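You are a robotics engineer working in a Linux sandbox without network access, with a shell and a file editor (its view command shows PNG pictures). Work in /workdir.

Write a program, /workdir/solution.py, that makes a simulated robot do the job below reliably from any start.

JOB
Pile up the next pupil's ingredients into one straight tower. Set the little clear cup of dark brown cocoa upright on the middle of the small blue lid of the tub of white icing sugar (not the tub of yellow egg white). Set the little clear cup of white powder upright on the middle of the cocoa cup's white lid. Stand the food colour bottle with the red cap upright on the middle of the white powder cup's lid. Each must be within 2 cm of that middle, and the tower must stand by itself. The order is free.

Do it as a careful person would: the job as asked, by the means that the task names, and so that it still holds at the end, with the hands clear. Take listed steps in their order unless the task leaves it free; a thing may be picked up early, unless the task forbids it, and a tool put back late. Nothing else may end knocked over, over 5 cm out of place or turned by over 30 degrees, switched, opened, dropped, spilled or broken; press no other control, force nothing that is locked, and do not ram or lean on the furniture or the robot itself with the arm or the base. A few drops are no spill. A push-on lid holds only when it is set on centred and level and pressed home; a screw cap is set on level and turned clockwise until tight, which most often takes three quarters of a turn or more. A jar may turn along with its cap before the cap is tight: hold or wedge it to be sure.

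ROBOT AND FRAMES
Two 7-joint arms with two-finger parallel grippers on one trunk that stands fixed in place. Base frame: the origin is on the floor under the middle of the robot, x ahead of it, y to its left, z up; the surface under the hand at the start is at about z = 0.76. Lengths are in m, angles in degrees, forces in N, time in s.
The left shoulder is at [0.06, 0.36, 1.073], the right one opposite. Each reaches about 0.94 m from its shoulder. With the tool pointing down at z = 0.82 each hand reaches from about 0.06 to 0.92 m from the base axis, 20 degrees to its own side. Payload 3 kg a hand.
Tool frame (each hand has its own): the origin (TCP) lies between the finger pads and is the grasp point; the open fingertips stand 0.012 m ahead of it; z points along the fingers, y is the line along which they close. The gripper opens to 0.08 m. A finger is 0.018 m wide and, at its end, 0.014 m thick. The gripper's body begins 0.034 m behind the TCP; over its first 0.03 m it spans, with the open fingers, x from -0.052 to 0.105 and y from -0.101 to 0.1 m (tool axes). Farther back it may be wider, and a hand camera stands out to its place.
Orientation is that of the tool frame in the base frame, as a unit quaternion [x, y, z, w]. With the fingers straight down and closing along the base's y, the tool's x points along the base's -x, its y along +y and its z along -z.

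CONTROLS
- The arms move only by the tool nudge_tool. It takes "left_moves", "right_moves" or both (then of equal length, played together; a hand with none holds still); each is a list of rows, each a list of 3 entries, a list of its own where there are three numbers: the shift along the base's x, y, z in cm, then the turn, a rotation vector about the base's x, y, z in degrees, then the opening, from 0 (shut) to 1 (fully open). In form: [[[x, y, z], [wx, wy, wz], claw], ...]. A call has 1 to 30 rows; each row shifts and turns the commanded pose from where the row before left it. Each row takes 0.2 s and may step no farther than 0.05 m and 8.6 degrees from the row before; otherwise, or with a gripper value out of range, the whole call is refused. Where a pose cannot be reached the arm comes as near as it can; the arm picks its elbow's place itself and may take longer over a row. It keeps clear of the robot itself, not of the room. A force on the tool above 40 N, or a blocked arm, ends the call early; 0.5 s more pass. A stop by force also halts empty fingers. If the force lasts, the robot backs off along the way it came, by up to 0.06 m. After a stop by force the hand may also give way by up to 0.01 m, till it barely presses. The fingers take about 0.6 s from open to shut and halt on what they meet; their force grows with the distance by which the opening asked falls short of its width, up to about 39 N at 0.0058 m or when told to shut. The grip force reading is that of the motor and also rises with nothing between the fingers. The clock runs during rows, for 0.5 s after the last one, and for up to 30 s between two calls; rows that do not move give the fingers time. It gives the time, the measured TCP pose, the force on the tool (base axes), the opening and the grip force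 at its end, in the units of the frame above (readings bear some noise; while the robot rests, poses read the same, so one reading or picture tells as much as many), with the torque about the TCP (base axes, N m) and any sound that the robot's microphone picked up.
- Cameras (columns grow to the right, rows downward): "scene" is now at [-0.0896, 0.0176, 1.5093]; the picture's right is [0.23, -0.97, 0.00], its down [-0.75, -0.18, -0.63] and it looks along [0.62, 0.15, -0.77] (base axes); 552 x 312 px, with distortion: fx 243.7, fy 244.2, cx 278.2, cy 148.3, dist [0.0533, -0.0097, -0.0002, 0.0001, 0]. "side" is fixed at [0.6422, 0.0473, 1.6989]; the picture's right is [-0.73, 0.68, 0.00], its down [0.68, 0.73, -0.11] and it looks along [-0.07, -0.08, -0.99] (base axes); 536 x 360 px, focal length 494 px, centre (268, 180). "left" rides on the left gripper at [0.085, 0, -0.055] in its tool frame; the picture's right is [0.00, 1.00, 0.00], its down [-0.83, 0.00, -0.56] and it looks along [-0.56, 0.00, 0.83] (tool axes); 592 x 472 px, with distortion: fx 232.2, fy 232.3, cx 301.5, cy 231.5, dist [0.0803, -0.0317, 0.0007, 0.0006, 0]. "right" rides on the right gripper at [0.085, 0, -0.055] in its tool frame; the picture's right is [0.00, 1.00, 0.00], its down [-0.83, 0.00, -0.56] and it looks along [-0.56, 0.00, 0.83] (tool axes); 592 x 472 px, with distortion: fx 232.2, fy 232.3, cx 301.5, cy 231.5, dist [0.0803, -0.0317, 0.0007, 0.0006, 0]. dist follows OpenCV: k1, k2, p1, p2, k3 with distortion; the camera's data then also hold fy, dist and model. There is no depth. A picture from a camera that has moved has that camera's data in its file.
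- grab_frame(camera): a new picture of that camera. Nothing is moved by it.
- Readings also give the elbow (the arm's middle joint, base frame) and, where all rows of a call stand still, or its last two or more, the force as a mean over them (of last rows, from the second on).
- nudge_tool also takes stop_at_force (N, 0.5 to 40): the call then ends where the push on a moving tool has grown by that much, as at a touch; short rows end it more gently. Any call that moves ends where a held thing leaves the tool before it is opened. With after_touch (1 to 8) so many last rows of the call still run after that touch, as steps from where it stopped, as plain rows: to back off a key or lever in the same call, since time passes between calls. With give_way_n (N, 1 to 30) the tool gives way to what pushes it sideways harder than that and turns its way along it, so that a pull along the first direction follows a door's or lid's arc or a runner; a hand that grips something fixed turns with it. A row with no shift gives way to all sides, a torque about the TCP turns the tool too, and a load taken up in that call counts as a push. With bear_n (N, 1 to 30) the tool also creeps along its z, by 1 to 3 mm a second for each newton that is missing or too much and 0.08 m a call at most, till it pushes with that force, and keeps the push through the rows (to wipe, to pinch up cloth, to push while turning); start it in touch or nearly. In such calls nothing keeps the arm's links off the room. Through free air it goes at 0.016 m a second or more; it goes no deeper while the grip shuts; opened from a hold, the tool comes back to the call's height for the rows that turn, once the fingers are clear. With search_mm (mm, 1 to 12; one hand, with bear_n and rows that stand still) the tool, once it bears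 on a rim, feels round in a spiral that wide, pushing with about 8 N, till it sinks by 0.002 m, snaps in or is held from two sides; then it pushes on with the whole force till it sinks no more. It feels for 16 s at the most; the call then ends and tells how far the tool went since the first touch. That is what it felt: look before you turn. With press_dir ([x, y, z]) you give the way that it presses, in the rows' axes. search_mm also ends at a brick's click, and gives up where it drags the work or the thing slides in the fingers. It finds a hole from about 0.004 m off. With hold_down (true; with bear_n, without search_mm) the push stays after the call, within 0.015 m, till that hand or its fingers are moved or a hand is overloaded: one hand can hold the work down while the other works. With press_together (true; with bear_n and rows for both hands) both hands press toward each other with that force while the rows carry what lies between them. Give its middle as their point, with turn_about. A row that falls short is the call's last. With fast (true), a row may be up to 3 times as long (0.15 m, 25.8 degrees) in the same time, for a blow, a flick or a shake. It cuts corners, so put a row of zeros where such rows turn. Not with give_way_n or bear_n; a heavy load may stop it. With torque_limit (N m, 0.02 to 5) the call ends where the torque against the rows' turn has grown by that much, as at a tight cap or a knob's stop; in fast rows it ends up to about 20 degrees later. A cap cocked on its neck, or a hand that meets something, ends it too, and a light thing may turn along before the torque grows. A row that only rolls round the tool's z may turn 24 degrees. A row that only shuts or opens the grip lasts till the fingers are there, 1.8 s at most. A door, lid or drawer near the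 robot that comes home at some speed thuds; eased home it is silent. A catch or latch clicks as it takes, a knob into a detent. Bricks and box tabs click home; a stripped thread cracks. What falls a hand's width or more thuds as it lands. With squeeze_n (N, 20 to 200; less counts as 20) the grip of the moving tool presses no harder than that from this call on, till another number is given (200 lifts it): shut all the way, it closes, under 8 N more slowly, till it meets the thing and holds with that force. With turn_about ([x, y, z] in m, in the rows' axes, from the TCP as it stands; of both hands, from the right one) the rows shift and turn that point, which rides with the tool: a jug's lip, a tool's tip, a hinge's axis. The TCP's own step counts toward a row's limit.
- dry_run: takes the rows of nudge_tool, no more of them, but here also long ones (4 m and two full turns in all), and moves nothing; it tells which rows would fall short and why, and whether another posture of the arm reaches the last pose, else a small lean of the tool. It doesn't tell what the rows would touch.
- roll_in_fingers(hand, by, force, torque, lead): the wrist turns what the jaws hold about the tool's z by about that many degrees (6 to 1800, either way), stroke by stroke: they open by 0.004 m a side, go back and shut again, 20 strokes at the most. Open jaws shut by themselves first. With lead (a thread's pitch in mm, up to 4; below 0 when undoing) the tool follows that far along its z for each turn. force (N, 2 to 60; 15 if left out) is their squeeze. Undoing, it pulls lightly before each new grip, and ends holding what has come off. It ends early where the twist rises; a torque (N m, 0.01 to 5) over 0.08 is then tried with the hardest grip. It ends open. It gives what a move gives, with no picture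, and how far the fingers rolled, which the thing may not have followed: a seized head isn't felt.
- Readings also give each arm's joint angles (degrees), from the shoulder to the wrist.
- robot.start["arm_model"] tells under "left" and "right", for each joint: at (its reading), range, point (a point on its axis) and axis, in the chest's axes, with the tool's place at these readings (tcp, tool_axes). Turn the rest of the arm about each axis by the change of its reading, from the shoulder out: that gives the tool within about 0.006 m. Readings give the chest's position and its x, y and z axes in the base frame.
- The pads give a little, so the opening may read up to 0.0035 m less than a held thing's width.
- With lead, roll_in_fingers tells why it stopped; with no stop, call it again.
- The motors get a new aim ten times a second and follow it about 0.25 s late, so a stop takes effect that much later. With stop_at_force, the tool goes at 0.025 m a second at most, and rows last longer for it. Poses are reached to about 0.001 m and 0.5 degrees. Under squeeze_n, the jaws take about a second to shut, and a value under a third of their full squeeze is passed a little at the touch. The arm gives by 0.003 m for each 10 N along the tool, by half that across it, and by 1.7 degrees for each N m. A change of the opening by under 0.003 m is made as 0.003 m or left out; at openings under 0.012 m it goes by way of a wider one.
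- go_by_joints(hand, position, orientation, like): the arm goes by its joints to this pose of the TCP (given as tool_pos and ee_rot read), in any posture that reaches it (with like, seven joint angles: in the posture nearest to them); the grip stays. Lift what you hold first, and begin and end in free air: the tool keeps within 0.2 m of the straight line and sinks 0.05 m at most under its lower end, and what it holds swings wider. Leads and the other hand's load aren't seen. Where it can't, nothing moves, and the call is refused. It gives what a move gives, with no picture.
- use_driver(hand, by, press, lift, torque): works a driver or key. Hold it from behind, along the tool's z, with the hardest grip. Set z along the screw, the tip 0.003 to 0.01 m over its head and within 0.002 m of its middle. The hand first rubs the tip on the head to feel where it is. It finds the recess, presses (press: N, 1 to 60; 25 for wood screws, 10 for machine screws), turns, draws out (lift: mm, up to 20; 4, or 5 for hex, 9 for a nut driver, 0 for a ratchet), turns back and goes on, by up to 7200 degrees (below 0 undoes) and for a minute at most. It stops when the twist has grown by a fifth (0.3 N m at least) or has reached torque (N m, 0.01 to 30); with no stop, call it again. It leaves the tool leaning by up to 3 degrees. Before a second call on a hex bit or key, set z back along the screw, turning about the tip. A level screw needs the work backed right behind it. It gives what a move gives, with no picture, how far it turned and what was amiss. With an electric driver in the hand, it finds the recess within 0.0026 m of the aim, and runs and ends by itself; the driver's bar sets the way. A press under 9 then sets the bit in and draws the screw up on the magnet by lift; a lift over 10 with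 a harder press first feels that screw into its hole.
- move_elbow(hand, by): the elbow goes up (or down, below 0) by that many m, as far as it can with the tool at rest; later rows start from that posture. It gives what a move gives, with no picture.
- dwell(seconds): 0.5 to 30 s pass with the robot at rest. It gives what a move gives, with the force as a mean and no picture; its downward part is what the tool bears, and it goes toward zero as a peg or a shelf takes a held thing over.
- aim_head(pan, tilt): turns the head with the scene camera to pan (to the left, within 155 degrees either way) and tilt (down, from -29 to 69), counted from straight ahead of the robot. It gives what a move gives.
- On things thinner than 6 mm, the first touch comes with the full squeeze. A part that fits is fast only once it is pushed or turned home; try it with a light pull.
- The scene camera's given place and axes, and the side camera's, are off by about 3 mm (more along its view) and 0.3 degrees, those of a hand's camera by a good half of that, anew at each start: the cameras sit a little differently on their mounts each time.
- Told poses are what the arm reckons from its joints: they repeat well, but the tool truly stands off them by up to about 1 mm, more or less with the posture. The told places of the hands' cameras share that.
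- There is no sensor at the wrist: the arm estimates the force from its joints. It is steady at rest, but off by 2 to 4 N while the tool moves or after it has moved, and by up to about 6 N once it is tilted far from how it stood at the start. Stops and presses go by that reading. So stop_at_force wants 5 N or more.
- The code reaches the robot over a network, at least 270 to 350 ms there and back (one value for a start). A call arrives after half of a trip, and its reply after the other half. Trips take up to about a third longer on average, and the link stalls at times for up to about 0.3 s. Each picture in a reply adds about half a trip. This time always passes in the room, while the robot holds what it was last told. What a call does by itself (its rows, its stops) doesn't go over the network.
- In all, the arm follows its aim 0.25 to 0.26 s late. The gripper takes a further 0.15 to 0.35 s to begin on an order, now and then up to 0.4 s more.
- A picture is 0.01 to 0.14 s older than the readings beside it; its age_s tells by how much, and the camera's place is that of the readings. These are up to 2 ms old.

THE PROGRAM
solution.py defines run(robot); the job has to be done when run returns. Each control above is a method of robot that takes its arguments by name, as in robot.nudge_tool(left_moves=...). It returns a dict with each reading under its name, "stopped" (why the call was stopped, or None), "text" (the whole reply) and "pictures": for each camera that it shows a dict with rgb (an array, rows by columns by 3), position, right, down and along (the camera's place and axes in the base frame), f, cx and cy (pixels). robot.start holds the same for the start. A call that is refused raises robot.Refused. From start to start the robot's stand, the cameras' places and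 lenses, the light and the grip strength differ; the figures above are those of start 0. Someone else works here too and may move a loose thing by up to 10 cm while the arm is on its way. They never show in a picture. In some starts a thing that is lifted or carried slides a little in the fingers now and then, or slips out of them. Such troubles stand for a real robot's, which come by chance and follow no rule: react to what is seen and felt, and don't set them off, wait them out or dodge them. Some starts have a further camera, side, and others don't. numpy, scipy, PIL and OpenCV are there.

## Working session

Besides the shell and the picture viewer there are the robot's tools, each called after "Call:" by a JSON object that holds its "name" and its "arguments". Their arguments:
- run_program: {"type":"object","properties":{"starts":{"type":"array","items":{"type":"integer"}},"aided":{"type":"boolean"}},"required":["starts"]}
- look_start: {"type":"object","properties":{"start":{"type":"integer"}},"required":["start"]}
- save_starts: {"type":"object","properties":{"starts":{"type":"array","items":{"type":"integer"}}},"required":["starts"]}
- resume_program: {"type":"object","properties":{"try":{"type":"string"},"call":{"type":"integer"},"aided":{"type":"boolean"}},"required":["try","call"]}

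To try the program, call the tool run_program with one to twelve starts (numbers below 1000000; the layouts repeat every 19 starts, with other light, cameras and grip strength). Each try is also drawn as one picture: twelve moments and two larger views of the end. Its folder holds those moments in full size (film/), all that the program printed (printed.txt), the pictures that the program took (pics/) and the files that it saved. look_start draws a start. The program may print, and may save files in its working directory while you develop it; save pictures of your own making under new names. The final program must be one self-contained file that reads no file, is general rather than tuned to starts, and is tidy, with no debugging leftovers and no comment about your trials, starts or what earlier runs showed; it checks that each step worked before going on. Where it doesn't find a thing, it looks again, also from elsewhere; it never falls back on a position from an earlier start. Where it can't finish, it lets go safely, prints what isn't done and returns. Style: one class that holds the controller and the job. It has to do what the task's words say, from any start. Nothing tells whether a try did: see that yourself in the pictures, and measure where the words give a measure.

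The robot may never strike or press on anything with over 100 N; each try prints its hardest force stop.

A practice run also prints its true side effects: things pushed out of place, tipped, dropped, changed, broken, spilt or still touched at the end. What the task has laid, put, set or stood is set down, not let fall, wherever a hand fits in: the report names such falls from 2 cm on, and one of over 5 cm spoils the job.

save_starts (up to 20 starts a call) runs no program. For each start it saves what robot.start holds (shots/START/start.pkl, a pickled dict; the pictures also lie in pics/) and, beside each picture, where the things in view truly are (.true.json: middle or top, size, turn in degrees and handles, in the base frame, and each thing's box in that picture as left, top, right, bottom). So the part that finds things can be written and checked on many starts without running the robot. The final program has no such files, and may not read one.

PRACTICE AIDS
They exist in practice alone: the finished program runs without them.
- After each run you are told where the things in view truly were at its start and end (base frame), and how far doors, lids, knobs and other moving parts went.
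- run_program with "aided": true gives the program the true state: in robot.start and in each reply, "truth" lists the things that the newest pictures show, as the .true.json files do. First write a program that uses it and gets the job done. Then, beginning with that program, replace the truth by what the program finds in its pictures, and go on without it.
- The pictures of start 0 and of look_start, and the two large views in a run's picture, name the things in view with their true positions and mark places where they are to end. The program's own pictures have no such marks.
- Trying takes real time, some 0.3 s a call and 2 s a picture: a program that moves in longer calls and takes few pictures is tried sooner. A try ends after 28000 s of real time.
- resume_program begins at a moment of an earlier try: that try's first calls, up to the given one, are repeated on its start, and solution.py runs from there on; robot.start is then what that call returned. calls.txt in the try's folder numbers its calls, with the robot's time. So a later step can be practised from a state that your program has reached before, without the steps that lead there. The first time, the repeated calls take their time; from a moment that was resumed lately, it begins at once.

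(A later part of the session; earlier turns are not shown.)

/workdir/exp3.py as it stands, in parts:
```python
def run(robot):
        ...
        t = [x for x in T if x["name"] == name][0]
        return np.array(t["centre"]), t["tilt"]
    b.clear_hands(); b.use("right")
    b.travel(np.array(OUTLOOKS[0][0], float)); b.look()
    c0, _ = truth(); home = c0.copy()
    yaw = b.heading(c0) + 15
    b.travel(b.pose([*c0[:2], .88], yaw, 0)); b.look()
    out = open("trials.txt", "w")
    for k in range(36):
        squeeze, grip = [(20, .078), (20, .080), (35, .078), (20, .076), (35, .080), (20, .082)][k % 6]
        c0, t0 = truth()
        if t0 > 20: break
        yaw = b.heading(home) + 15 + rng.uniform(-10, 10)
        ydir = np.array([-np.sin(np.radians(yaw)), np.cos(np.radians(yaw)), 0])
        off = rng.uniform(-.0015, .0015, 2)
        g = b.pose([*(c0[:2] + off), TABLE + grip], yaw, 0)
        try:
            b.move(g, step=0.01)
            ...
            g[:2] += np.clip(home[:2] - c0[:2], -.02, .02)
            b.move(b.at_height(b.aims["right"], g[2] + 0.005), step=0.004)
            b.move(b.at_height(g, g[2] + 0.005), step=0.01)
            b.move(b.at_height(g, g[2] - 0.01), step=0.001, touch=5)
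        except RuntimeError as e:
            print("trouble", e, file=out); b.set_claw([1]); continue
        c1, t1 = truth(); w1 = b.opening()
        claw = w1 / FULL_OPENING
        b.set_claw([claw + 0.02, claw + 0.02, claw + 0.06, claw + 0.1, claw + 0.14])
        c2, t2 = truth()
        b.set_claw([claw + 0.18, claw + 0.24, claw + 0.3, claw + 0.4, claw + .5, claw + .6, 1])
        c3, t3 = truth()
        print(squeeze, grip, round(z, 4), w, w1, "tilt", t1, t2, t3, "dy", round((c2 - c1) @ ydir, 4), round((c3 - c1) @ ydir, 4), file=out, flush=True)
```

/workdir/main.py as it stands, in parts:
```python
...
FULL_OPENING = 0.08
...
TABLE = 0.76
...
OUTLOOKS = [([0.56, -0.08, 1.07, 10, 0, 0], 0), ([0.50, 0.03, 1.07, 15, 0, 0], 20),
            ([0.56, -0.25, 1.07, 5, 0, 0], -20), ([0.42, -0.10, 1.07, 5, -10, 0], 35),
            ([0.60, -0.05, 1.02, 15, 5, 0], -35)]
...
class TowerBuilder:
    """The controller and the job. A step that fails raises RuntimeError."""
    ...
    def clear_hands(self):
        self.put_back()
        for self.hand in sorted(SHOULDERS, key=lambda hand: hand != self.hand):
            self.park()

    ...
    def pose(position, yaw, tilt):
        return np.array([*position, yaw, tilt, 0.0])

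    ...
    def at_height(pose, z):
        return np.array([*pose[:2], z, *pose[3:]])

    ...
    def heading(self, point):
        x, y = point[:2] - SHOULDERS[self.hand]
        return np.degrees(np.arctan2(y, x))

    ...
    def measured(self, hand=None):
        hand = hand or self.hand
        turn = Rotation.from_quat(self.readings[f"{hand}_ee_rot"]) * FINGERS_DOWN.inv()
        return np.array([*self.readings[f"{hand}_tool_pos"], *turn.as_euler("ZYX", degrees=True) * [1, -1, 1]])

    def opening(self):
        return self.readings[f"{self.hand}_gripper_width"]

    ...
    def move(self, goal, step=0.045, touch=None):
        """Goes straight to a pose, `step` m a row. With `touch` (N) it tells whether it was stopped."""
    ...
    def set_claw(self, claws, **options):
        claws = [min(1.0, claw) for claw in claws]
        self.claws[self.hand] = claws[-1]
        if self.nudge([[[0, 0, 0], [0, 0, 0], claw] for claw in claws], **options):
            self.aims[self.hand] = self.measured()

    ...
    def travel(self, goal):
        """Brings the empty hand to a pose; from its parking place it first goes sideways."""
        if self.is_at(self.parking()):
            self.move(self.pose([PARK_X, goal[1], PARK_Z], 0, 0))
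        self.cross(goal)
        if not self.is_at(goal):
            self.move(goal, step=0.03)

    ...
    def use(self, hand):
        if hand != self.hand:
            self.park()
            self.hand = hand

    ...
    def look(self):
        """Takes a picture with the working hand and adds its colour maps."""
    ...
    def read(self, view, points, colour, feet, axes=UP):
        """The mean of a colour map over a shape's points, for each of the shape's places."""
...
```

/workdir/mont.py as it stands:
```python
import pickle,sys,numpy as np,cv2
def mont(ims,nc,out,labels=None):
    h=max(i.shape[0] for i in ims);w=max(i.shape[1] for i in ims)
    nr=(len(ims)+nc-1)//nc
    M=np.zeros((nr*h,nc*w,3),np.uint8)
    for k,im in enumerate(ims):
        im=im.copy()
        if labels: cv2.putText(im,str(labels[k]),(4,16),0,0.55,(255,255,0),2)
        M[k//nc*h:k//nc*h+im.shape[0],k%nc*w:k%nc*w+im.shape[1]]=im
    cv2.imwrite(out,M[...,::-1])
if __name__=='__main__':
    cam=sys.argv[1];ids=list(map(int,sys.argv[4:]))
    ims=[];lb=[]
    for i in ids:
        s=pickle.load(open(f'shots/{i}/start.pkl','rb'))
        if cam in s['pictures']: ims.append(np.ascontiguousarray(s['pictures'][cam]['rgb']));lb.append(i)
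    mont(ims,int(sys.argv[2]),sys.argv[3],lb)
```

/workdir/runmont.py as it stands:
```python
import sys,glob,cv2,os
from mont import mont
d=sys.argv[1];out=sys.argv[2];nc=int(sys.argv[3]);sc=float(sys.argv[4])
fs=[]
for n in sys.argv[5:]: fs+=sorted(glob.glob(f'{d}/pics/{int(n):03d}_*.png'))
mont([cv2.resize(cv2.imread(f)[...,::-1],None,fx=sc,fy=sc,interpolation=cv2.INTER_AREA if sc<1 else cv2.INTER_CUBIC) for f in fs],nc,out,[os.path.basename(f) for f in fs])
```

```bash
cd /workdir && for s in 103 104; do echo == $s; grep -n -A40 "^red food" runs/004_start$s/printed.txt | cut -c1-175 | grep -vE "^[0-9]+-(go|ease|open|up) " | head -18; done; ls runs; for s in 2 103 104; do cat runs/005_start$s/calls.txt | tr '\n' ';' | cut -c1-300; echo; done
```

```text
== 103
37:red food colour bottle right 19.384515679357833 0.0
41-grip r 85.9 [0.6003, -0.1709, 0.8395] F [-0.2, 2.1, 0.2] w 0.0192 17.4 rel [ -0.   1. -37.] tilt 0 foot 0.76 
42-lift r 87.5 [0.6002, -0.171, 0.8542] F [1.7, 2.8, -1.4] w 0.0192 16.8 rel [ -0.   0. -38.] tilt 0 foot 0.775 
43-rise r 89.3 [0.6003, -0.1702, 0.9297] F [-0.6, 4.5, -0.8] w 0.009 0.1 rel [   1.   -4. -128.] tilt 0 foot 0.76 stopped in row 4 (right hand): the held thing left the tool; 
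46:red food colour bottle right 18.940858672626153 0.0
50-grip r 103.5 [0.6021, -0.1741, 0.8393] F [0.7, 0.2, -0.1] w 0.0192 18.8 rel [ -0.   0. -37.] tilt 0 foot 0.76 
51-lift r 105.0 [0.6022, -0.174, 0.8544] F [0.9, 2.1, -1.1] w 0.0192 18.6 rel [ -0.   0. -37.] tilt 0 foot 0.775 
52-rise r 107.1 [0.6024, -0.1738, 0.9351] F [-0.6, 2.0, -1.9] w 0.0008 0.1 rel [  -0.   -4. -134.] tilt 0 foot 0.76 stopped in row 4 (right hand): the held thing left the tool
55:red food colour bottle right 18.56170919024968 0.0
59-grip r 121.6 [0.6025, -0.178, 0.8394] F [0.8, 3.2, 0.6] w 0.0192 18.6 rel [ -1.   0. -37.] tilt 0 foot 0.76 
60-lift r 123.2 [0.6025, -0.1781, 0.8546] F [0.1, 1.7, -2.3] w 0.0192 18.3 rel [ -1.   0. -38.] tilt 0 foot 0.775 
61-rise r 125.7 [0.602, -0.178, 0.9885] F [1.0, 1.2, -2.5] w 0.0192 18.4 rel [  0.   0. -38.] tilt 0 foot 0.909 
62-carry r 128.1 [0.57, -0.0005, 0.988] F [0.1, 0.9, 0.7] w 0.0192 17.7 rel [  0.  -0. -38.] tilt 0 foot 0.909 
63-near r 129.8 [0.571, 0.0006, 0.9655] F [-1.6, 2.9, 0.5] w 0.0192 18.5 rel [  0.  -1. -37.] tilt 0 foot 0.886 
64-touch r 133.3 [0.5707, 0.0003, 0.959] F [-0.9, 1.2, 2.7] w 0.0192 18.4 rel [ -1.  -0. -38.] tilt 0 foot 0.88 stopped in row 11 (right hand): the force on the tool changed b
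69-RESULT red food colour bottle [0.57, 0.0, 0.921] 0 [0.57, 0.0, 0.818]
== 104
37:red food colour bottle right 26.09542415738834 0.0
41-grip r 90.1 [0.5503, -0.1203, 0.8397] F [0.4, -0.4, 1.1] w 0.0192 18.9 rel [ -0.   0. -38.] tilt 0 foot 0.76 
42-lift r 91.8 [0.55, -0.1204, 0.8546] F [0.2, -2.1, 0.1] w 0.0188 17.2 rel [  0.  -1. -52.] tilt 0 foot 0.761 
43-rise r 94.5 [0.5503, -0.1203, 0.9877] F [0.2, -0.4, -1.7] w 0.0188 17.3 rel [ -0.   0. -52.] tilt 0 foot 0.894 
44-carry r 96.8 [0.52, 0.0492, 0.9883] F [-1.0, -0.6, -0.5] w 0.0188 17.3 rel [  0.  -0. -52.] tilt 0 foot 0.895 
45-near r 98.6 [0.5205, 0.0495, 0.9795] F [-0.2, -1.2, 1.0] w 0.0188 17.3 rel [ -0.  -1. -51.] tilt 0 foot 0.886 
46-touch r 102.5 [0.5208, 0.0501, 0.9731] F [0.6, -0.5, 2.1] w 0.0188 17.0 rel [ -1.  -0. -52.] tilt 0 foot 0.88 stopped in row 12 (right hand): the force on the tool changed 
51-RESULT red food colour bottle [0.52, 0.05, 0.921] 0 [0.52, 0.05, 0.818]
002_start2
003_start2
004_start100
004_start101
004_start102
004_start103
004_start104
004_start105
004_start106
004_start107
005_start103
005_start104
005_start2
006_start200
006_start201
006_start202
006_start203
007_start203
008_start203
009_start203
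010_start200
011_start200
012_start200
012_start201
012_start202
012_start203
1 1.4 s nudge_tool;2 1.8 s grab_frame;3 3.6 s nudge_tool;4 5.5 s nudge_tool;5 10.0 s nudge_tool;6 12.2 s nudge_tool;7 14.1 s nudge_tool;8 15.9 s nudge_tool;9 17.2 s nudge_tool;10 19.0 s nudge_tool;11 19.4 s grab_frame;12 22.1 s nudge_tool;13 22.4 s grab_frame;14 26.5 s nudge_tool;15 26.9 s grab_fram

1 1.3 s nudge_tool;2 1.6 s grab_frame;3 3.4 s nudge_tool;4 5.2 s nudge_tool;5 9.0 s nudge_tool;6 10.6 s nudge_tool;7 12.4 s nudge_tool;8 14.6 s nudge_tool;9 17.0 s nudge_tool;10 17.3 s grab_frame;11 19.2 s nudge_tool;12 21.6 s nudge_tool;13 22.6 s nudge_tool;14 24.4 s nudge_tool;15 26.2 s nudge_tool

1 1.5 s nudge_tool;2 1.9 s grab_frame;3 3.8 s nudge_tool;4 5.7 s nudge_tool;5 9.2 s nudge_tool;6 10.8 s nudge_tool;7 12.9 s nudge_tool;8 15.3 s nudge_tool;9 17.9 s nudge_tool;10 18.4 s grab_frame;11 20.6 s nudge_tool;12 23.3 s nudge_tool;13 24.4 s nudge_tool;14 26.4 s nudge_tool;15 28.1 s nudge_tool
```

```bash
cd /workdir && cat > exp4.py <<'EOF'


def run(robot):
    b = TowerBuilder(robot)
    rng = np.random.default_rng()
    def truth(name="red food colour bottle"):
        T = b.readings["truth"]
        T = T.get("things", T) if isinstance(T, dict) else T
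        t = [x for x in T if x["name"] == name][0]
        return np.array(t["centre"]), t["tilt"]
    out = open("trials.txt", "w")
    def rep(tag):
        c, t = truth()
        print(f"  {tag} t={b.readings['time']:.0f} z={b.measured()[2]-TABLE:.4f} grip_at={b.measured()[2]-c[2]+.0415:.4f} tilt={t} w={b.opening():.4f} g={b.readings['right_grasp_force']} {(b.readings['stopped'] or '')[:60]}", file=out, flush=True)
    def go(*a, **k):
        try: b.move(*a, **k)
        except RuntimeError: pass
    b.clear_hands(); b.use("right")
    b.travel(np.array(OUTLOOKS[0][0], float)); b.look()
    c0, _ = truth(); home = c0.copy()
    yaw = b.heading(c0) + 15
    b.travel(b.pose([*c0[:2], .88], yaw, 0)); b.look()
    for k in range(10):
        squeeze, grip = 20, .056
        c0, t0 = truth()
        if t0 > 20: break
        ydir = np.array([-np.sin(np.radians(yaw)), np.cos(np.radians(yaw)), 0])
        off = rng.uniform(-.0015, .0015, 2)
        g = b.pose([*(c0[:2] + off), TABLE + grip], yaw, 0)
        print("cycle", k, file=out)
        go(g, step=0.01, touch=8)
        b.set_claw([0.0], squeeze_n=squeeze); rep("grip")
        if k == 0: b.look()
        g[:2] = home[:2]
        go(b.at_height(g, g[2] + 0.015), step=0.005); rep("lift")
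        go(b.at_height(g, g[2] + 0.15), step=0.015); rep("rise")
        if k == 0: b.look()
        if b.opening() > .015:
            go(b.at_height(g, g[2] + 0.15) + [-.03, .15, 0, 0, 0, 0], step=0.025); rep("carry")
            go(b.at_height(g, g[2] + 0.15), step=0.025); rep("back")
            go(b.at_height(g, g[2] + 0.035), step=0.015)
            go(b.at_height(g, g[2] - 0.01), step=0.002, touch=5); rep("touch")
        c1, t1 = truth(); w1 = b.opening()
        claw = w1 / FULL_OPENING
        b.set_claw([claw + 0.02, claw + 0.02, claw + 0.06, claw + 0.1, claw + 0.14, claw + 0.18, claw + 0.24, claw + 0.3, claw + 0.4, claw + .5, claw + .6, 1])
        c3, t3 = truth()
        print("  released tilt", t3, "dy", round((c3 - c1) @ ydir, 4), file=out, flush=True)
EOF
cat main.py exp4.py > solution.py
```

```text
(no output)
```

Call:
{"name": "run_program", "arguments": {"starts": [2,103,104], "aided": true}}

```text
start 2: the program ran to its end; ended at 270 s after 102 calls; force stops 0; side effects: none; picture: runs/013_start2/film.png
truly, at the start (base frame, m): cocoa portion cup middle [0.8, 0.1, 0.774], turned -90.0 degrees; small blue lid middle [0.62, 0.05, 0.818], turned -90.0 degrees; cream of tartar portion cup middle [0.82, -0.05, 0.774], turned -90.0 degrees; white lid middle [0.8, 0.1, 0.789], turned -90.0 degrees; red food colour bottle middle [0.65, -0.12, 0.801], turned -90.0 degrees; white lid middle [0.82, -0.05, 0.789], turned -90.0 degrees; clamshell lid middle [0.733, 0.425, 1.026], turned to 180.0 degrees (shut 0.0, open 180.0); paper gift bag middle [0.74, 0.431, 0.894]; lid middle [0.65, -0.12, 0.838], turned -90.0 degrees; piping template sheet middle [0.757, 0.434, 0.897], its own corners [[0.722, 0.517, 0.76], [0.789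, 0.35, 0.76], [0.781, 0.347, 1.036], [0.713, 0.514, 1.036]], 15% lying open; clear clamshell box middle [0.736, 0.426, 0.846], turned 112.0 degrees; icing sugar tub middle [0.62, 0.05, 0.788], turned -90.0 degrees; dial middle [0.72, -0.27, 0.808], turned to 0.0 degrees (shut 0.0, open 355.0); kitchen timer middle [0.72, -0.27, 0.777], turned -100.0 degrees; sponge middle [0.67, -0.49, 0.776]; clamshell lid middle [0.944, 0.387, 1.063], turned to 180.0 degrees (shut 0.0, open 180.0)
truly, at the end (base frame, m): cocoa portion cup middle [0.8, 0.1, 0.774], turned -90.0 degrees; small blue lid middle [0.62, 0.05, 0.818], turned -90.0 degrees; cream of tartar portion cup middle [0.82, -0.05, 0.774], turned -90.0 degrees; white lid middle [0.8, 0.1, 0.789], turned -90.0 degrees; red food colour bottle middle [0.648, -0.119, 0.801], turned -98.0 degrees; white lid middle [0.82, -0.05, 0.789], turned -90.0 degrees; lid middle [0.648, -0.119, 0.838], turned -98.0 degrees; dial middle [0.72, -0.27, 0.808], turned to 0.0 degrees (shut 0.0, open 355.0); kitchen timer middle [0.72, -0.27, 0.777], turned -100.0 degrees; icing sugar tub middle [0.62, 0.05, 0.788], turned -90.0 degrees; lid middle [0.84, -0.305, 0.838], turned -82.0 degrees; green food colour bottle middle [0.84, -0.305, 0.801], turned -82.0 degrees; lid middle [0.9, -0.25, 0.838], turned -74.0 degrees; blue food colour bottle middle [0.9, -0.25, 0.801], turned -74.0 degrees; lid middle [0.9, -0.305, 0.838], turned -66.0 degrees; yellow food colour bottle middle [0.9, -0.305, 0.801], turned -66.0 degrees
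truly, parts that move: clamshell lid turns from 0 (shut) to 180 (open) degrees: 180 at the start, 180 to 180 on the way, 180 at the end; dial turns from 0 (shut) to 355 (open) degrees: 0 at the start, 0 to 0 on the way, 0 at the end; clamshell lid turns from 0 (shut) to 180 (open) degrees: 180 at the start, 180 to 180 on the way, 180 at the end; clamshell lid turns from 0 (shut) to 180 (open) degrees: 180 at the start, 180 to 180 on the way, 180 at the end

start 103: the program ran to its end; ended at 254 s after 102 calls; force stops 0; side effects: none; picture: runs/013_start103/film.png
truly, at the start (base frame, m): cocoa portion cup middle [0.75, 0.05, 0.774], turned -90.0 degrees; small blue lid middle [0.57, 0.0, 0.818], turned -90.0 degrees; cream of tartar portion cup middle [0.77, -0.1, 0.774], turned -90.0 degrees; white lid middle [0.75, 0.05, 0.789], turned -90.0 degrees; red food colour bottle middle [0.6, -0.17, 0.801], turned -90.0 degrees; white lid middle [0.77, -0.1, 0.789], turned -90.0 degrees; clamshell lid middle [0.684, 0.375, 1.026], turned to 180.0 degrees (shut 0.0, open 180.0); paper gift bag middle [0.69, 0.381, 0.894]; piping template sheet middle [0.707, 0.384, 0.897], its own corners [[0.672, 0.467, 0.76], [0.739, 0.3, 0.76], [0.731, 0.297, 1.036], [0.663, 0.464, 1.036]], 15% lying open; lid middle [0.6, -0.17, 0.838], turned -90.0 degrees; clamshell lid middle [0.894, 0.337, 1.063], turned to 180.0 degrees (shut 0.0, open 180.0); paper gift bag middle [0.901, 0.341, 0.937]; dial middle [0.67, -0.32, 0.808], turned to 0.0 degrees (shut 0.0, open 355.0); piping template sheet middle [0.918, 0.343, 0.938], its own corners [[0.896, 0.43, 0.801], [0.939, 0.255, 0.801], [0.93, 0.253, 1.076], [0.886, 0.428, 1.076]], 15% lying open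; kitchen timer middle [0.67, -0.32, 0.777], turned -100.0 degrees; icing sugar tub middle [0.57, 0.0, 0.788], turned -90.0 degrees
truly, at the end (base frame, m): cocoa portion cup middle [0.75, 0.05, 0.774], turned -90.0 degrees; small blue lid middle [0.57, 0.0, 0.818], turned -90.0 degrees; cream of tartar portion cup middle [0.77, -0.1, 0.774], turned -90.0 degrees; white lid middle [0.75, 0.05, 0.789], turned -90.0 degrees; red food colour bottle middle [0.601, -0.17, 0.801], turned -100.0 degrees; white lid middle [0.77, -0.1, 0.789], turned -90.0 degrees; lid middle [0.601, -0.17, 0.838], turned -100.0 degrees; dial middle [0.67, -0.32, 0.808], turned to 0.0 degrees (shut 0.0, open 355.0); kitchen timer middle [0.67, -0.32, 0.777], turned -100.0 degrees; icing sugar tub middle [0.57, 0.0, 0.788], turned -90.0 degrees; green food colour bottle middle [0.79, -0.355, 0.801], turned -82.0 degrees; lid middle [0.79, -0.355, 0.838], turned -82.0 degrees; blue food colour bottle middle [0.85, -0.3, 0.801], turned -74.0 degrees; lid middle [0.85, -0.3, 0.838], turned -74.0 degrees; clamshell lid middle [0.684, 0.375, 1.026], turned to 180.0 degrees (shut 0.0, open 180.0); yellow food colour bottle middle [0.85, -0.355, 0.801], turned -66.0 degrees
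truly, parts that move: clamshell lid turns from 0 (shut) to 180 (open) degrees: 180 at the start, 180 to 180 on the way, 180 at the end; clamshell lid turns from 0 (shut) to 180 (open) degrees: 180 at the start, 180 to 180 on the way, 180 at the end; dial turns from 0 (shut) to 355 (open) degrees: 0 at the start, 0 to 0 on the way, 0 at the end; clamshell lid turns from 0 (shut) to 180 (open) degrees: 180 at the start, 180 to 180 on the way, 180 at the end; kitchen scale tare button slides from 0 (shut) to 2 (open) mm: -0 at the start, -0 to -0 on the way, -0 at the end

start 104: the program ran to its end; ended at 71 s after 30 calls; force stops 0; side effects: colour red tipped; colour red was dropped, not set down; picture: runs/013_start104/film.png
truly, at the start (base frame, m): cocoa portion cup middle [0.7, 0.1, 0.774], turned -90.0 degrees; small blue lid middle [0.52, 0.05, 0.818], turned -90.0 degrees; cream of tartar portion cup middle [0.72, -0.05, 0.774], turned -90.0 degrees; white lid middle [0.7, 0.1, 0.789], turned -90.0 degrees; red food colour bottle middle [0.55, -0.12, 0.801], turned -90.0 degrees; white lid middle [0.72, -0.05, 0.789], turned -90.0 degrees; clamshell lid middle [0.634, 0.425, 1.026], turned to 180.0 degrees (shut 0.0, open 180.0); dial middle [0.62, -0.27, 0.808], turned to 0.0 degrees (shut 0.0, open 355.0); lid middle [0.74, -0.305, 0.838], turned -82.0 degrees; kitchen timer middle [0.62, -0.27, 0.777], turned -100.0 degrees; paper gift bag middle [0.64, 0.431, 0.894]; piping template sheet middle [0.657, 0.434, 0.897], its own corners [[0.622, 0.517, 0.76], [0.689, 0.35, 0.76], [0.681, 0.347, 1.036], [0.613, 0.514, 1.036]], 15% lying open; lid middle [0.55, -0.12, 0.838], turned -90.0 degrees; green food colour bottle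 middle [0.74, -0.305, 0.801], turned -82.0 degrees; lid middle [0.8, -0.25, 0.838], turned -74.0 degrees; lid middle [0.8, -0.305, 0.838], turned -66.0 degrees
truly, at the end (base frame, m): cocoa portion cup middle [0.7, 0.1, 0.774], turned -90.0 degrees; small blue lid middle [0.52, 0.05, 0.818], turned -90.0 degrees; cream of tartar portion cup middle [0.72, -0.05, 0.774], turned -90.0 degrees; white lid middle [0.7, 0.1, 0.789], turned -90.0 degrees; red food colour bottle middle [0.596, -0.181, 0.776], turned -3.0 degrees; white lid middle [0.72, -0.05, 0.789], turned -90.0 degrees; lid middle [0.594, -0.218, 0.776], turned -3.0 degrees; dial middle [0.62, -0.27, 0.808], turned to 0.0 degrees (shut 0.0, open 355.0); kitchen timer middle [0.62, -0.27, 0.777], turned -100.0 degrees; icing sugar tub middle [0.52, 0.05, 0.788], turned -90.0 degrees; clamshell lid middle [0.634, 0.425, 1.026], turned to 180.0 degrees (shut 0.0, open 180.0); green food colour bottle middle [0.74, -0.305, 0.801], turned -82.0 degrees; lid middle [0.74, -0.305, 0.838], turned -82.0 degrees; blue food colour bottle middle [0.8, -0.25, 0.801], turned -74.0 degrees; lid middle [0.8, -0.25, 0.838], turned -74.0 degrees; yellow food colour bottle middle [0.8, -0.305, 0.801], turned -66.0 degrees
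truly, parts that move: clamshell lid turns from 0 (shut) to 180 (open) degrees: 180 at the start, 180 to 180 on the way, 180 at the end; dial turns from 0 (shut) to 355 (open) degrees: 0 at the start, 0 to 0 on the way, 0 at the end; kitchen scale tare button slides from 0 (shut) to 2 (open) mm: -0 at the start, -0 to -0 on the way, -0 at the end
```

```bash
cd /workdir; for s in 2 103 104; do echo == $s; cat runs/013_start$s/trials.txt | tr -s ' ' | awk '/cycle/{printf "\n%s",$0; next} {sub(/ t=[0-9]+/,""); sub(/ g=[0-9.]+/,""); sub(/stopped in row/,"STOP"); sub(/\(right hand\): the force on the tool.*/,""); sub(/grip_at=0/,""); sub(/tilt=/,"t"); sub(/ z=[0-9.]+/,""); sub(/w=0/,"w"); printf "|%s",$0}'; echo; done; python runmont.py runs/013_start103 v/deep.png 2 1 $(ls runs/013_start103/pics | grep right.png | tail -2 | cut -c1-3 | sed 's/^0*//')
```

```text
== 2

cycle 0| grip .0556 t0 w.0311 | lift .0565 t0 w.0311 | rise .0559 t0 w.0306 | carry .0567 t0 w.0306 | back .0565 t0 w.0306 | touch .0567 t0 w.0306 STOP 19 | released tilt 0 dy 0.0
cycle 1| grip .0557 t0 w.0306 | lift .0708 t0 w.0242 STOP 4 (right hand): the held thing left the tool;| rise .0762 t0 w.0192 | carry .0767 t0 w.0192 | back .0765 t0 w.0192 | touch .0760 t0 w.0192 STOP 10 | released tilt 0 dy 0.0
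cycle 2| grip .0564 t0 w.0306 | lift .0561 t0 w.0306 | rise .0564 t0 w.0306 | carry .0560 t0 w.0306 | back .0558 t0 w.0306 | touch .0594 t0 w.0304 STOP 18 | released tilt 0 dy -0.0014
cycle 3| grip .0554 t0 w.0306 | lift .0639 t0 w.0303 | rise .0642 t0 w.0303 | carry .0643 t0 w.0303 | back .0640 t0 w.0303 | touch .0636 t0 w.0303 STOP 15 | released tilt 0 dy 0.0
cycle 4| grip .0556 t0 w.0306 | lift .0565 t0 w.0306 | rise .0565 t0 w.0306 | carry .0561 t0 w.0306 | back .0557 t0 w.0306 | touch .0557 t0 w.0306 STOP 19 | released tilt 0 dy 0.0
cycle 5| grip .0556 t0 w.0306 | lift .0718 t0 w.0239 STOP 4 (right hand): the held thing left the tool;| rise .0767 t1 w.0192 | carry .0769 t1 w.0192 | back .0769 t0 w.0192 | touch .0762 t1 w.0192 STOP 9 | released tilt 0 dy 0.0
cycle 6| grip .0568 t0 w.0306 | lift .0565 t0 w.0306 | rise .0565 t0 w.0306 | carry .0597 t0 w.0306 | back .0600 t0 w.0304 | touch .0596 t0 w.0304 STOP 17 | released tilt 0 dy 0.0
cycle 7| grip .0555 t0 w.0306 | lift .0561 t0 w.0306 | rise .0563 t0 w.0306 | carry .0554 t1 w.0306 | back .0562 t0 w.0306 | touch .0553 t0 w.0306 STOP 20 | released tilt 0 dy 0.0
cycle 8| grip .0555 t0 w.0306 | lift .0706 t1 w.0309 | rise .0769 t0 w.0192 STOP 1 (right hand): the held thing left the tool;| carry .0768 t1 w.0192 | back .0770 t1 w.0192 | touch .0761 t1 w.0192 STOP 9 | released tilt 0 dy 0.0006
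cycle 9| grip .0550 t0 w.0306 | lift .0559 t0 w.0306 | rise .0556 t0 w.0306 | carry .0639 t0 w.0303 | back .0631 t0 w.0303 | touch .0629 t0 w.0303 STOP 17 | released tilt 0 dy 0.0012
== 103

cycle 0| grip .0560 t1 w.0312 | lift .0562 t1 w.0312 | rise .0568 t1 w.0312 | carry .0568 t1 w.0312 | back .0564 t1 w.0312 | touch .0558 t1 w.0312 STOP 20 | released tilt 0 dy 0.0
cycle 1| grip .0568 t0 w.0312 | lift .0755 t0 w.0192 STOP 4 (right hand): the held thing left the tool;| rise .0761 t1 w.0192 | carry .0763 t1 w.0192 | back .0759 t1 w.0192 | touch .0764 t1 w.0192 STOP 3 | released tilt 0 dy -0.0003
cycle 2| grip .0548 t0 w.0305 | lift .0551 t0 w.0305 | rise .0557 t0 w.0305 | carry .0599 t0 w.0305 | back .0596 t0 w.0305 | touch .0592 t0 w.0305 STOP 18 | released tilt 0 dy 0.0014
cycle 3| grip .0556 t0 w.0305 | lift .0558 t0 w.0305 | rise .0565 t0 w.0305 | carry .0565 t0 w.0305 | back .0565 t0 w.0305 | touch .0576 t0 w.0305 STOP 19 | released tilt 0 dy 0.0
cycle 4| grip .0555 t1 w.0305 | lift .0559 t1 w.0305 | rise .1270 t0 w.0205 STOP 5 (right hand): the held thing left the tool;| carry .2062 t0 w.0000 | back .2066 t0 w.0000 | touch .0994 t0 w.0000 STOP 3 | released tilt 0 dy 0.0
cycle 5| grip .0549 t0 w.0305 | lift .0702 t2 w.0257 | rise .0760 t0 w.0192 | carry .0757 t1 w.0192 | back .0763 t1 w.0192 | touch .0759 t0 w.0192 STOP 10 | released tilt 0 dy 0.0
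cycle 6| grip .0553 t0 w.0305 | lift .0559 t0 w.0305 | rise .0555 t0 w.0305 | carry .0556 t0 w.0305 | back .0564 t0 w.0305 | touch .0554 t0 w.0305 STOP 20 | released tilt 0 dy 0.0
cycle 7| grip .0556 t0 w.0305 | lift .0554 t0 w.0305 | rise .0587 t0 w.0305 | carry .0594 t0 w.0305 | back .0587 t0 w.0305 | touch .0588 t0 w.0305 STOP 18 | released tilt 0 dy 0.0
cycle 8| grip .0559 t0 w.0305 | lift .0751 t1 w.0192 STOP 4 (right hand): the held thing left the tool;| rise .0754 t1 w.0192 | carry .0756 t1 w.0192 | back .0757 t1 w.0192 | touch .0755 t1 w.0192 STOP 8 | released tilt 0 dy -0.0003
cycle 9| grip .0555 t0 w.0305 | lift .0564 t0 w.0305 | rise .0561 t0 w.0305 | carry .0563 t0 w.0305 | back .0563 t0 w.0305 | touch .0557 t0 w.0305 STOP 19 | released tilt 0 dy 0.0
== 104

cycle 0| grip .0562 t0 w.0308 | lift .0564 t0 w.0308 | rise .0568 t0 w.0308 | carry .0567 t0 w.0308 | back .0571 t0 w.0308 | touch .0563 t0 w.0308 STOP 19 | released tilt 0 dy -0.0008
cycle 1| grip .0550 t0 w.0306 | lift .0552 t0 w.0306 | rise .2051 t90 w.0186 STOP 9 (right hand): the held thing left the tool;| carry .2325 t90 w.0000 | back .2319 t90 w.0000 | touch .0706 t90 w.0000 | released tilt 90 dy 0.0
```

View /workdir/v/deep.png

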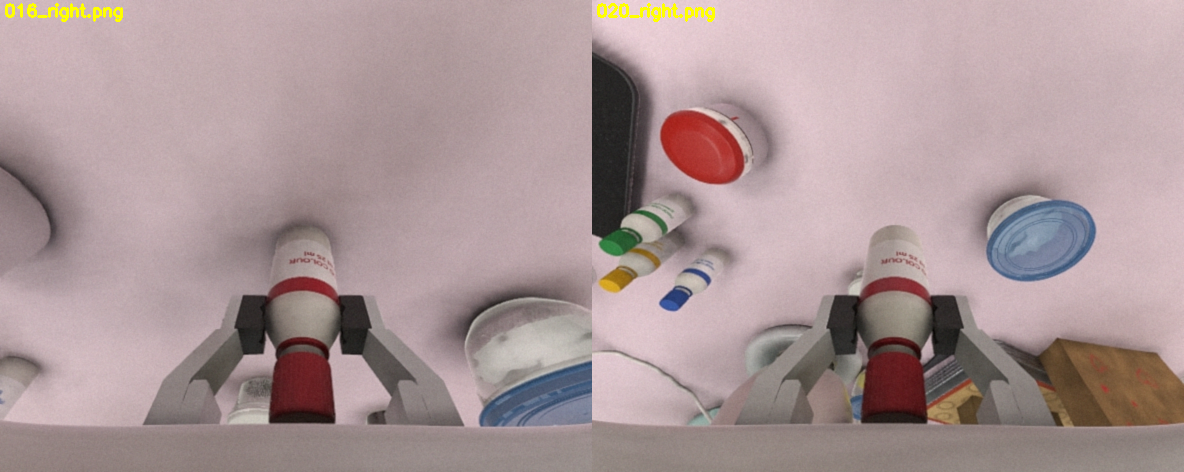

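```bash
cd /workdir && sed -e 's/squeeze, grip = 20, .056/squeeze, grip = 20, .075/' -e 's/range(10)/range(12)/' -e 's/g\[2\] + 0.035), step=0.015/g[2] + 0.02), step=0.015/' exp4.py > exp5.py && python - <<'EOF'
s=open('/workdir/exp5.py').read()
old=s[s.index("        b.set_claw([claw + 0.02"):s.index("        c3, t3")]
new='''        b.set_claw([claw + 0.02, claw + 0.02, claw + 0.06]); rep("ease")
        go(b.at_height(b.aims["right"], b.measured()[2] - 0.003), step=0.002); rep("dip")
        b.set_claw([claw + 0.1, claw + 0.14, claw + 0.18, claw + 0.24, claw + 0.3, claw + 0.4, claw + .5, claw + .6, 1])
'''
open('/workdir/exp5.py','w').write(s.replace(old,new))
EOF
cat main.py exp5.py > solution.py; cat > tr.sh <<'EOF'
for d in "$@"; do echo == $d; cat $d/trials.txt | tr -s ' ' | awk '/cycle/{printf "\n%s",$2; next} {sub(/ t=[0-9]+/,""); sub(/ g=[0-9.]+/,""); sub(/stopped in row/,"STOP"); sub(/\(right hand\): the force on the tool.*/,""); sub(/\(right hand\): the held.*/,"LEFT"); sub(/grip_at=0/,""); sub(/tilt=/,"t"); sub(/ z=[0-9.]+/,""); sub(/w=0/,"w"); gsub(/ t0/,""); printf "|%s",$0}'; echo; done
EOF
```

```text
(no output)
```

Call:
{"name": "run_program", "arguments": {"starts": [2,103,104], "aided": true}}

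```text
start 2: the program ran to its end; ended at 338 s after 140 calls; force stops 0; side effects: none; picture: runs/014_start2/film.png
truly, at the start (base frame, m): cocoa portion cup middle [0.8, 0.1, 0.774], turned -90.0 degrees; small blue lid middle [0.62, 0.05, 0.818], turned -90.0 degrees; cream of tartar portion cup middle [0.82, -0.05, 0.774], turned -90.0 degrees; white lid middle [0.8, 0.1, 0.789], turned -90.0 degrees; red food colour bottle middle [0.65, -0.12, 0.801], turned -90.0 degrees; white lid middle [0.82, -0.05, 0.789], turned -90.0 degrees; clamshell lid middle [0.733, 0.425, 1.026], turned to 180.0 degrees (shut 0.0, open 180.0); paper gift bag middle [0.74, 0.431, 0.894]; lid middle [0.65, -0.12, 0.838], turned -90.0 degrees; piping template sheet middle [0.757, 0.434, 0.897], its own corners [[0.722, 0.517, 0.76], [0.789, 0.35, 0.76], [0.781, 0.347, 1.036], [0.713, 0.514, 1.036]], 15% lying open; clear clamshell box middle [0.736, 0.426, 0.846], turned 112.0 degrees; icing sugar tub middle [0.62, 0.05, 0.788], turned -90.0 degrees; dial middle [0.72, -0.27, 0.808], turned to 0.0 degrees (shut 0.0, open 355.0); kitchen timer middle [0.72, -0.27, 0.777], turned -100.0 degrees; sponge middle [0.67, -0.49, 0.776]; clamshell lid middle [0.944, 0.387, 1.063], turned to 180.0 degrees (shut 0.0, open 180.0)
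truly, at the end (base frame, m): cocoa portion cup middle [0.8, 0.1, 0.774], turned -90.0 degrees; small blue lid middle [0.62, 0.05, 0.818], turned -90.0 degrees; cream of tartar portion cup middle [0.82, -0.05, 0.774], turned -90.0 degrees; white lid middle [0.8, 0.1, 0.789], turned -90.0 degrees; red food colour bottle middle [0.646, -0.118, 0.801], turned -96.0 degrees; white lid middle [0.82, -0.05, 0.789], turned -90.0 degrees; lid middle [0.646, -0.118, 0.838], turned -96.0 degrees; dial middle [0.72, -0.27, 0.808], turned to 0.0 degrees (shut 0.0, open 355.0); icing sugar tub middle [0.62, 0.05, 0.788], turned -90.0 degrees; kitchen timer middle [0.72, -0.27, 0.777], turned -100.0 degrees; lid middle [0.84, -0.305, 0.838], turned -82.0 degrees; green food colour bottle middle [0.84, -0.305, 0.801], turned -82.0 degrees; lid middle [0.9, -0.25, 0.838], turned -74.0 degrees; blue food colour bottle middle [0.9, -0.25, 0.801], turned -74.0 degrees; lid middle [0.9, -0.305, 0.838], turned -66.0 degrees; yellow food colour bottle middle [0.9, -0.305, 0.801], turned -66.0 degrees
truly, parts that move: clamshell lid turns from 0 (shut) to 180 (open) degrees: 180 at the start, 180 to 180 on the way, 180 at the end; dial turns from 0 (shut) to 355 (open) degrees: 0 at the start, 0 to 0 on the way, 0 at the end; clamshell lid turns from 0 (shut) to 180 (open) degrees: 180 at the start, 180 to 180 on the way, 180 at the end; clamshell lid turns from 0 (shut) to 180 (open) degrees: 180 at the start, 180 to 180 on the way, 180 at the end

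start 103: the program ran to its end; ended at 314 s after 140 calls; force stops 0; side effects: none; picture: runs/014_start103/film.png
truly, at the start (base frame, m): cocoa portion cup middle [0.75, 0.05, 0.774], turned -90.0 degrees; small blue lid middle [0.57, 0.0, 0.818], turned -90.0 degrees; cream of tartar portion cup middle [0.77, -0.1, 0.774], turned -90.0 degrees; white lid middle [0.75, 0.05, 0.789], turned -90.0 degrees; red food colour bottle middle [0.6, -0.17, 0.801], turned -90.0 degrees; white lid middle [0.77, -0.1, 0.789], turned -90.0 degrees; clamshell lid middle [0.684, 0.375, 1.026], turned to 180.0 degrees (shut 0.0, open 180.0); paper gift bag middle [0.69, 0.381, 0.894]; piping template sheet middle [0.707, 0.384, 0.897], its own corners [[0.672, 0.467, 0.76], [0.739, 0.3, 0.76], [0.731, 0.297, 1.036], [0.663, 0.464, 1.036]], 15% lying open; lid middle [0.6, -0.17, 0.838], turned -90.0 degrees; clamshell lid middle [0.894, 0.337, 1.063], turned to 180.0 degrees (shut 0.0, open 180.0); paper gift bag middle [0.901, 0.341, 0.937]; dial middle [0.67, -0.32, 0.808], turned to 0.0 degrees (shut 0.0, open 355.0); piping template sheet middle [0.918, 0.343, 0.938], its own corners [[0.896, 0.43, 0.801], [0.939, 0.255, 0.801], [0.93, 0.253, 1.076], [0.886, 0.428, 1.076]], 15% lying open; kitchen timer middle [0.67, -0.32, 0.777], turned -100.0 degrees; icing sugar tub middle [0.57, 0.0, 0.788], turned -90.0 degrees
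truly, at the end (base frame, m): cocoa portion cup middle [0.75, 0.05, 0.774], turned -90.0 degrees; small blue lid middle [0.57, 0.0, 0.818], turned -90.0 degrees; cream of tartar portion cup middle [0.77, -0.1, 0.774], turned -90.0 degrees; white lid middle [0.75, 0.05, 0.789], turned -90.0 degrees; red food colour bottle middle [0.599, -0.17, 0.801], turned -100.0 degrees; white lid middle [0.77, -0.1, 0.789], turned -90.0 degrees; lid middle [0.599, -0.17, 0.838], turned -100.0 degrees; dial middle [0.67, -0.32, 0.808], turned to 0.0 degrees (shut 0.0, open 355.0); kitchen timer middle [0.67, -0.32, 0.777], turned -100.0 degrees; icing sugar tub middle [0.57, 0.0, 0.788], turned -90.0 degrees; lid middle [0.79, -0.355, 0.838], turned -82.0 degrees; green food colour bottle middle [0.79, -0.355, 0.801], turned -82.0 degrees; lid middle [0.85, -0.3, 0.838], turned -74.0 degrees; blue food colour bottle middle [0.85, -0.3, 0.801], turned -74.0 degrees; clamshell lid middle [0.684, 0.375, 1.026], turned to 180.0 degrees (shut 0.0, open 180.0); lid middle [0.85, -0.355, 0.838], turned -66.0 degrees
truly, parts that move: clamshell lid turns from 0 (shut) to 180 (open) degrees: 180 at the start, 180 to 180 on the way, 180 at the end; clamshell lid turns from 0 (shut) to 180 (open) degrees: 180 at the start, 180 to 180 on the way, 180 at the end; dial turns from 0 (shut) to 355 (open) degrees: 0 at the start, 0 to 0 on the way, 0 at the end; clamshell lid turns from 0 (shut) to 180 (open) degrees: 180 at the start, 180 to 180 on the way, 180 at the end; kitchen scale tare button slides from 0 (shut) to 2 (open) mm: -0 at the start, -0 to -0 on the way, -0 at the end

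start 104: the program ran to its end; ended at 337 s after 144 calls; force stops 0; side effects: none; picture: runs/014_start104/film.png
truly, at the start (base frame, m): cocoa portion cup middle [0.7, 0.1, 0.774], turned -90.0 degrees; small blue lid middle [0.52, 0.05, 0.818], turned -90.0 degrees; cream of tartar portion cup middle [0.72, -0.05, 0.774], turned -90.0 degrees; white lid middle [0.7, 0.1, 0.789], turned -90.0 degrees; red food colour bottle middle [0.55, -0.12, 0.801], turned -90.0 degrees; white lid middle [0.72, -0.05, 0.789], turned -90.0 degrees; clamshell lid middle [0.634, 0.425, 1.026], turned to 180.0 degrees (shut 0.0, open 180.0); dial middle [0.62, -0.27, 0.808], turned to 0.0 degrees (shut 0.0, open 355.0); lid middle [0.74, -0.305, 0.838], turned -82.0 degrees; kitchen timer middle [0.62, -0.27, 0.777], turned -100.0 degrees; paper gift bag middle [0.64, 0.431, 0.894]; piping template sheet middle [0.657, 0.434, 0.897], its own corners [[0.622, 0.517, 0.76], [0.689, 0.35, 0.76], [0.681, 0.347, 1.036], [0.613, 0.514, 1.036]], 15% lying open; lid middle [0.55, -0.12, 0.838], turned -90.0 degrees; green food colour bottle middle [0.74, -0.305, 0.801], turned -82.0 degrees; lid middle [0.8, -0.25, 0.838], turned -74.0 degrees; lid middle [0.8, -0.305, 0.838], turned -66.0 degrees
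truly, at the end (base frame, m): cocoa portion cup middle [0.7, 0.1, 0.774], turned -90.0 degrees; small blue lid middle [0.52, 0.05, 0.818], turned -90.0 degrees; cream of tartar portion cup middle [0.72, -0.05, 0.774], turned -90.0 degrees; white lid middle [0.7, 0.1, 0.789], turned -90.0 degrees; red food colour bottle middle [0.55, -0.12, 0.801], turned -94.0 degrees; white lid middle [0.72, -0.05, 0.789], turned -90.0 degrees; lid middle [0.55, -0.12, 0.838], turned -94.0 degrees; dial middle [0.62, -0.27, 0.808], turned to 0.0 degrees (shut 0.0, open 355.0); kitchen timer middle [0.62, -0.27, 0.777], turned -100.0 degrees; icing sugar tub middle [0.52, 0.05, 0.788], turned -90.0 degrees; clamshell lid middle [0.634, 0.425, 1.026], turned to 180.0 degrees (shut 0.0, open 180.0); lid middle [0.74, -0.305, 0.838], turned -82.0 degrees; green food colour bottle middle [0.74, -0.305, 0.801], turned -82.0 degrees; lid middle [0.8, -0.25, 0.838], turned -74.0 degrees; blue food colour bottle middle [0.8, -0.25, 0.801], turned -74.0 degrees; lid middle [0.8, -0.305, 0.838], turned -66.0 degrees
truly, parts that move: clamshell lid turns from 0 (shut) to 180 (open) degrees: 180 at the start, 180 to 180 on the way, 180 at the end; dial turns from 0 (shut) to 355 (open) degrees: 0 at the start, 0 to 0 on the way, 0 at the end; kitchen scale tare button slides from 0 (shut) to 2 (open) mm: -0 at the start, -0 to -0 on the way, -0 at the end
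```

```bash
cd /workdir; sh tr.sh runs/014_start* | sed -e 's/ w\.019[0-9]//g' -e 's/ w\.02[0-9]*//g' -e 's/released tilt/rel/'
```

```text
== runs/014_start103

0| grip .0762 | lift .0769 | rise .1499 w.0127 STOP 5 LEFT| ease .1503 w.0180 | dip .1475 w.0180 | rel 0 dy 0.0
1| grip .0753 | lift .0758 | rise .0760 | carry .0762 | back .0762 | touch .0756 STOP 12 | ease .0766 | dip .0737 | rel 0 dy 0.0
2| grip .0754 | lift .0763 | rise .0762 | carry .0764 | back .0766 | touch .0754 STOP 12 | ease .0764 | dip .0740 | rel 0 dy 0.0
3| grip .0753 | lift .0758 | rise .0756 | carry .0759 | back .0758 | touch .0755 STOP 13 | ease .0765 | dip .0735 | rel 0 dy 0.0
4| grip .0752 | lift .0760 | rise .0762 | carry .0754 | back .0755 | touch .0755 STOP 4 | ease .0915 | dip .0891 | rel 0 dy 0.0
5| grip .0769 | lift .0763 | rise .0766 | carry .0765 | back .0759 | touch .0758 STOP 13 | ease .0767 | dip .0737 | rel 0 dy 0.0
6| grip .0765 | lift .0758 | rise .0757 | carry .0766 | back .0764 | touch .0756 STOP 13 | ease .0766 | dip .0727 | rel 0 dy 0.0
7| grip .0754 | lift .0759 | rise .0763 t1 | carry .0763 t1 | back .0758 t1 | touch .0754 STOP 13 | ease .0764 | dip .0729 | rel 0 dy 0.0006
8| grip .0764 | lift .0755 | rise .0764 | carry .0759 | back .0763 | touch .0755 STOP 12 | ease .0765 | dip .0740 | rel 0 dy 0.0006
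9| grip .0754 | lift .0757 | rise .0758 | carry .0756 | back .0760 | touch .0755 STOP 12 | ease .0764 | dip .0729 | rel 0 dy -0.0003
10| grip .0766 | lift .0759 | rise .0764 | carry .0766 | back .0762 | touch .0757 STOP 12 | ease .0764 | dip .0729 | rel 0 dy 0.0006
11| grip .0753 | lift .0755 | rise .0764 t1 | carry .0755 t1 | back .0755 t1 | touch .0756 t1 STOP 13 | ease .0766 | dip .0735 | rel 0 dy 0.0006
== runs/014_start104

0| grip .0768 | lift .0768 | rise .0764 | carry .0765 | back .0766 t1 | touch .0760 t1 STOP 13 | ease .0770 | dip .0740 | rel 0 dy 0.0007
1| grip .0758 | lift .0760 t1 | rise .0766 t1 | carry .0759 | back .0763 | touch .0757 STOP 12 | ease .0767 | dip .0742 | rel 0 dy 0.0
2| grip .0757 | lift .0757 | rise .0765 | carry .0759 | back .0764 | touch .0757 STOP 13 | ease .0766 | dip .0739 | rel 0 dy 0.0
3| grip .0752 | lift .0754 | rise .0764 | carry .0757 | back .0761 | touch .0755 STOP 13 | ease .0765 | dip .0737 | rel 0 dy -0.0008
4| grip .0756 | lift .0758 | rise .0762 | carry .0758 | back .0763 | touch .0757 STOP 12 | ease .0767 | dip .0738 | rel 0 dy 0.0
5| grip .0756 | lift .0764 | rise .0762 | carry .0761 | back .0763 | touch .0756 STOP 13 | ease .0769 | dip .0741 | rel 0 dy -0.0001
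6| grip .0754 t1 | lift .0759 | rise .0757 | carry .0757 | back .0764 | touch .0754 STOP 12 | ease .0764 | dip .0738 | rel 0 dy -0.0008
7| grip .0763 | lift .0756 | rise .0753 | carry .0763 | back .0757 | touch .0755 STOP 13 | ease .0765 | dip .0737 | rel 0 dy 0.0007
8| grip .0762 | lift .0754 | rise .0762 | carry .0754 | back .0755 | touch .0754 STOP 12 | ease .0764 | dip .0736 | rel 0 dy 0.0
9| grip .0756 | lift .0836 t1 | rise .0846 | carry .0841 | back .0841 | touch .0838 STOP 8 | ease .0837 t2 | dip .0804 t2 | rel 0 dy -0.0043
10| grip .0765 | lift .0764 | rise .0767 | carry .0760 | back .0765 | touch .0759 STOP 13 | ease .0769 | dip .0741 | rel 0 dy 0.0
11| grip .0755 | lift .0756 | rise .0755 | carry .0753 | back .0756 | touch .0753 STOP 12 | ease .0763 | dip .0736 | rel 0 dy 0.0
== runs/014_start2

0| grip .0762 | lift .0771 | rise .0770 | carry .0767 | back .0764 | touch .0761 STOP 13 | ease .0771 | dip .0739 | rel 0 dy 0.0
1| grip .0767 | lift .0760 | rise .0765 | carry .0769 | back .0767 | touch .0758 STOP 13 | ease .0768 | dip .0742 | rel 0 dy 0.0
2| grip .0768 | lift .0764 | rise .0762 t1 | carry .0763 t1 | back .0770 t1 | touch .0758 STOP 13 | ease .0768 | dip .0741 | rel 0 dy 0.0
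3| grip .0767 | lift .0760 | rise .0765 | carry .0762 | back .0765 | touch .0758 STOP 11 | ease .0767 | dip .0735 | rel 0 dy -0.0008
4| grip .0769 | lift .0763 | rise .0769 | carry .0762 | back .0760 | touch .0759 STOP 13 | ease .0769 | dip .0737 | rel 0 dy 0.0006
5| grip .0768 | lift .0762 | rise .0757 | carry .0761 | back .0756 | touch .0758 STOP 12 | ease .0767 | dip .0733 | rel 0 dy 0.0
6| grip .0768 | lift .0765 | rise .0768 t1 | carry .0767 t1 | back .0763 t1 | touch .0760 t1 STOP 13 | ease .0769 | dip .0735 | rel 0 dy 0.0
7| grip .0769 | lift .0770 | rise .0762 | carry .0763 | back .0764 | touch .0760 STOP 13 | ease .0770 | dip .0738 | rel 0 dy 0.0006
8| grip .0769 | lift .0761 | rise .0762 | carry .0763 | back .0765 | touch .0761 STOP 12 | ease .0771 | dip .0744 | rel 0 dy 0.0006
9| grip .0765 | lift .0876 t1 w.0189 | rise .1724 w.0040 STOP 7 LEFT| ease .1723 w.0081 | dip .1697 w.0081 | rel 0 dy 0.0
10| grip .0772 | lift .0770 | rise .0765 | carry .0771 | back .0767 | touch .0762 STOP 12 | ease .0772 | dip .0747 | rel 0 dy 0.0
11| grip .0765 | lift .0757 | rise .1453 w.0153 STOP 5 LEFT| carry .2251 w.0000 | back .2259 w.0000 | touch .1000 w.0000 STOP 3 | ease .0999 w.0040 | dip .0998 w.0040 | rel 0 dy 0.0
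```

```bash
cd /workdir && python - <<'EOF'
s=open('/workdir/exp3.py').read()
s=s.replace("squeeze, grip = [(20, .078), (20, .080), (35, .078), (20, .076), (35, .080), (20, .082)][k % 6]",
 "squeeze = 20; dip, grip = [(.003, .078), (.003, .079), (.003, .074), (.003, .077), (0, .074), (.003, .078)][k % 6]")
s=s.replace("""        b.set_claw([claw + 0.02, claw + 0.02, claw + 0.06, claw + 0.1, claw + 0.14])
        c2, t2 = truth()
        b.set_claw([claw + 0.18,""","""        b.set_claw([claw + 0.02, claw + 0.02, claw + 0.06])
        c2, t2 = truth()
        if dip: b.move(b.at_height(b.aims["right"], b.measured()[2] - dip), step=0.002)
        b.set_claw([claw + .1, claw + .14, claw + 0.18,""")
s=s.replace("print(squeeze, grip,","print(dip, grip,").replace("range(36)","range(30)")
open('/workdir/exp3b.py','w').write(s)
EOF
cat main.py exp3b.py > solution.py
```

```text
(no output)
```

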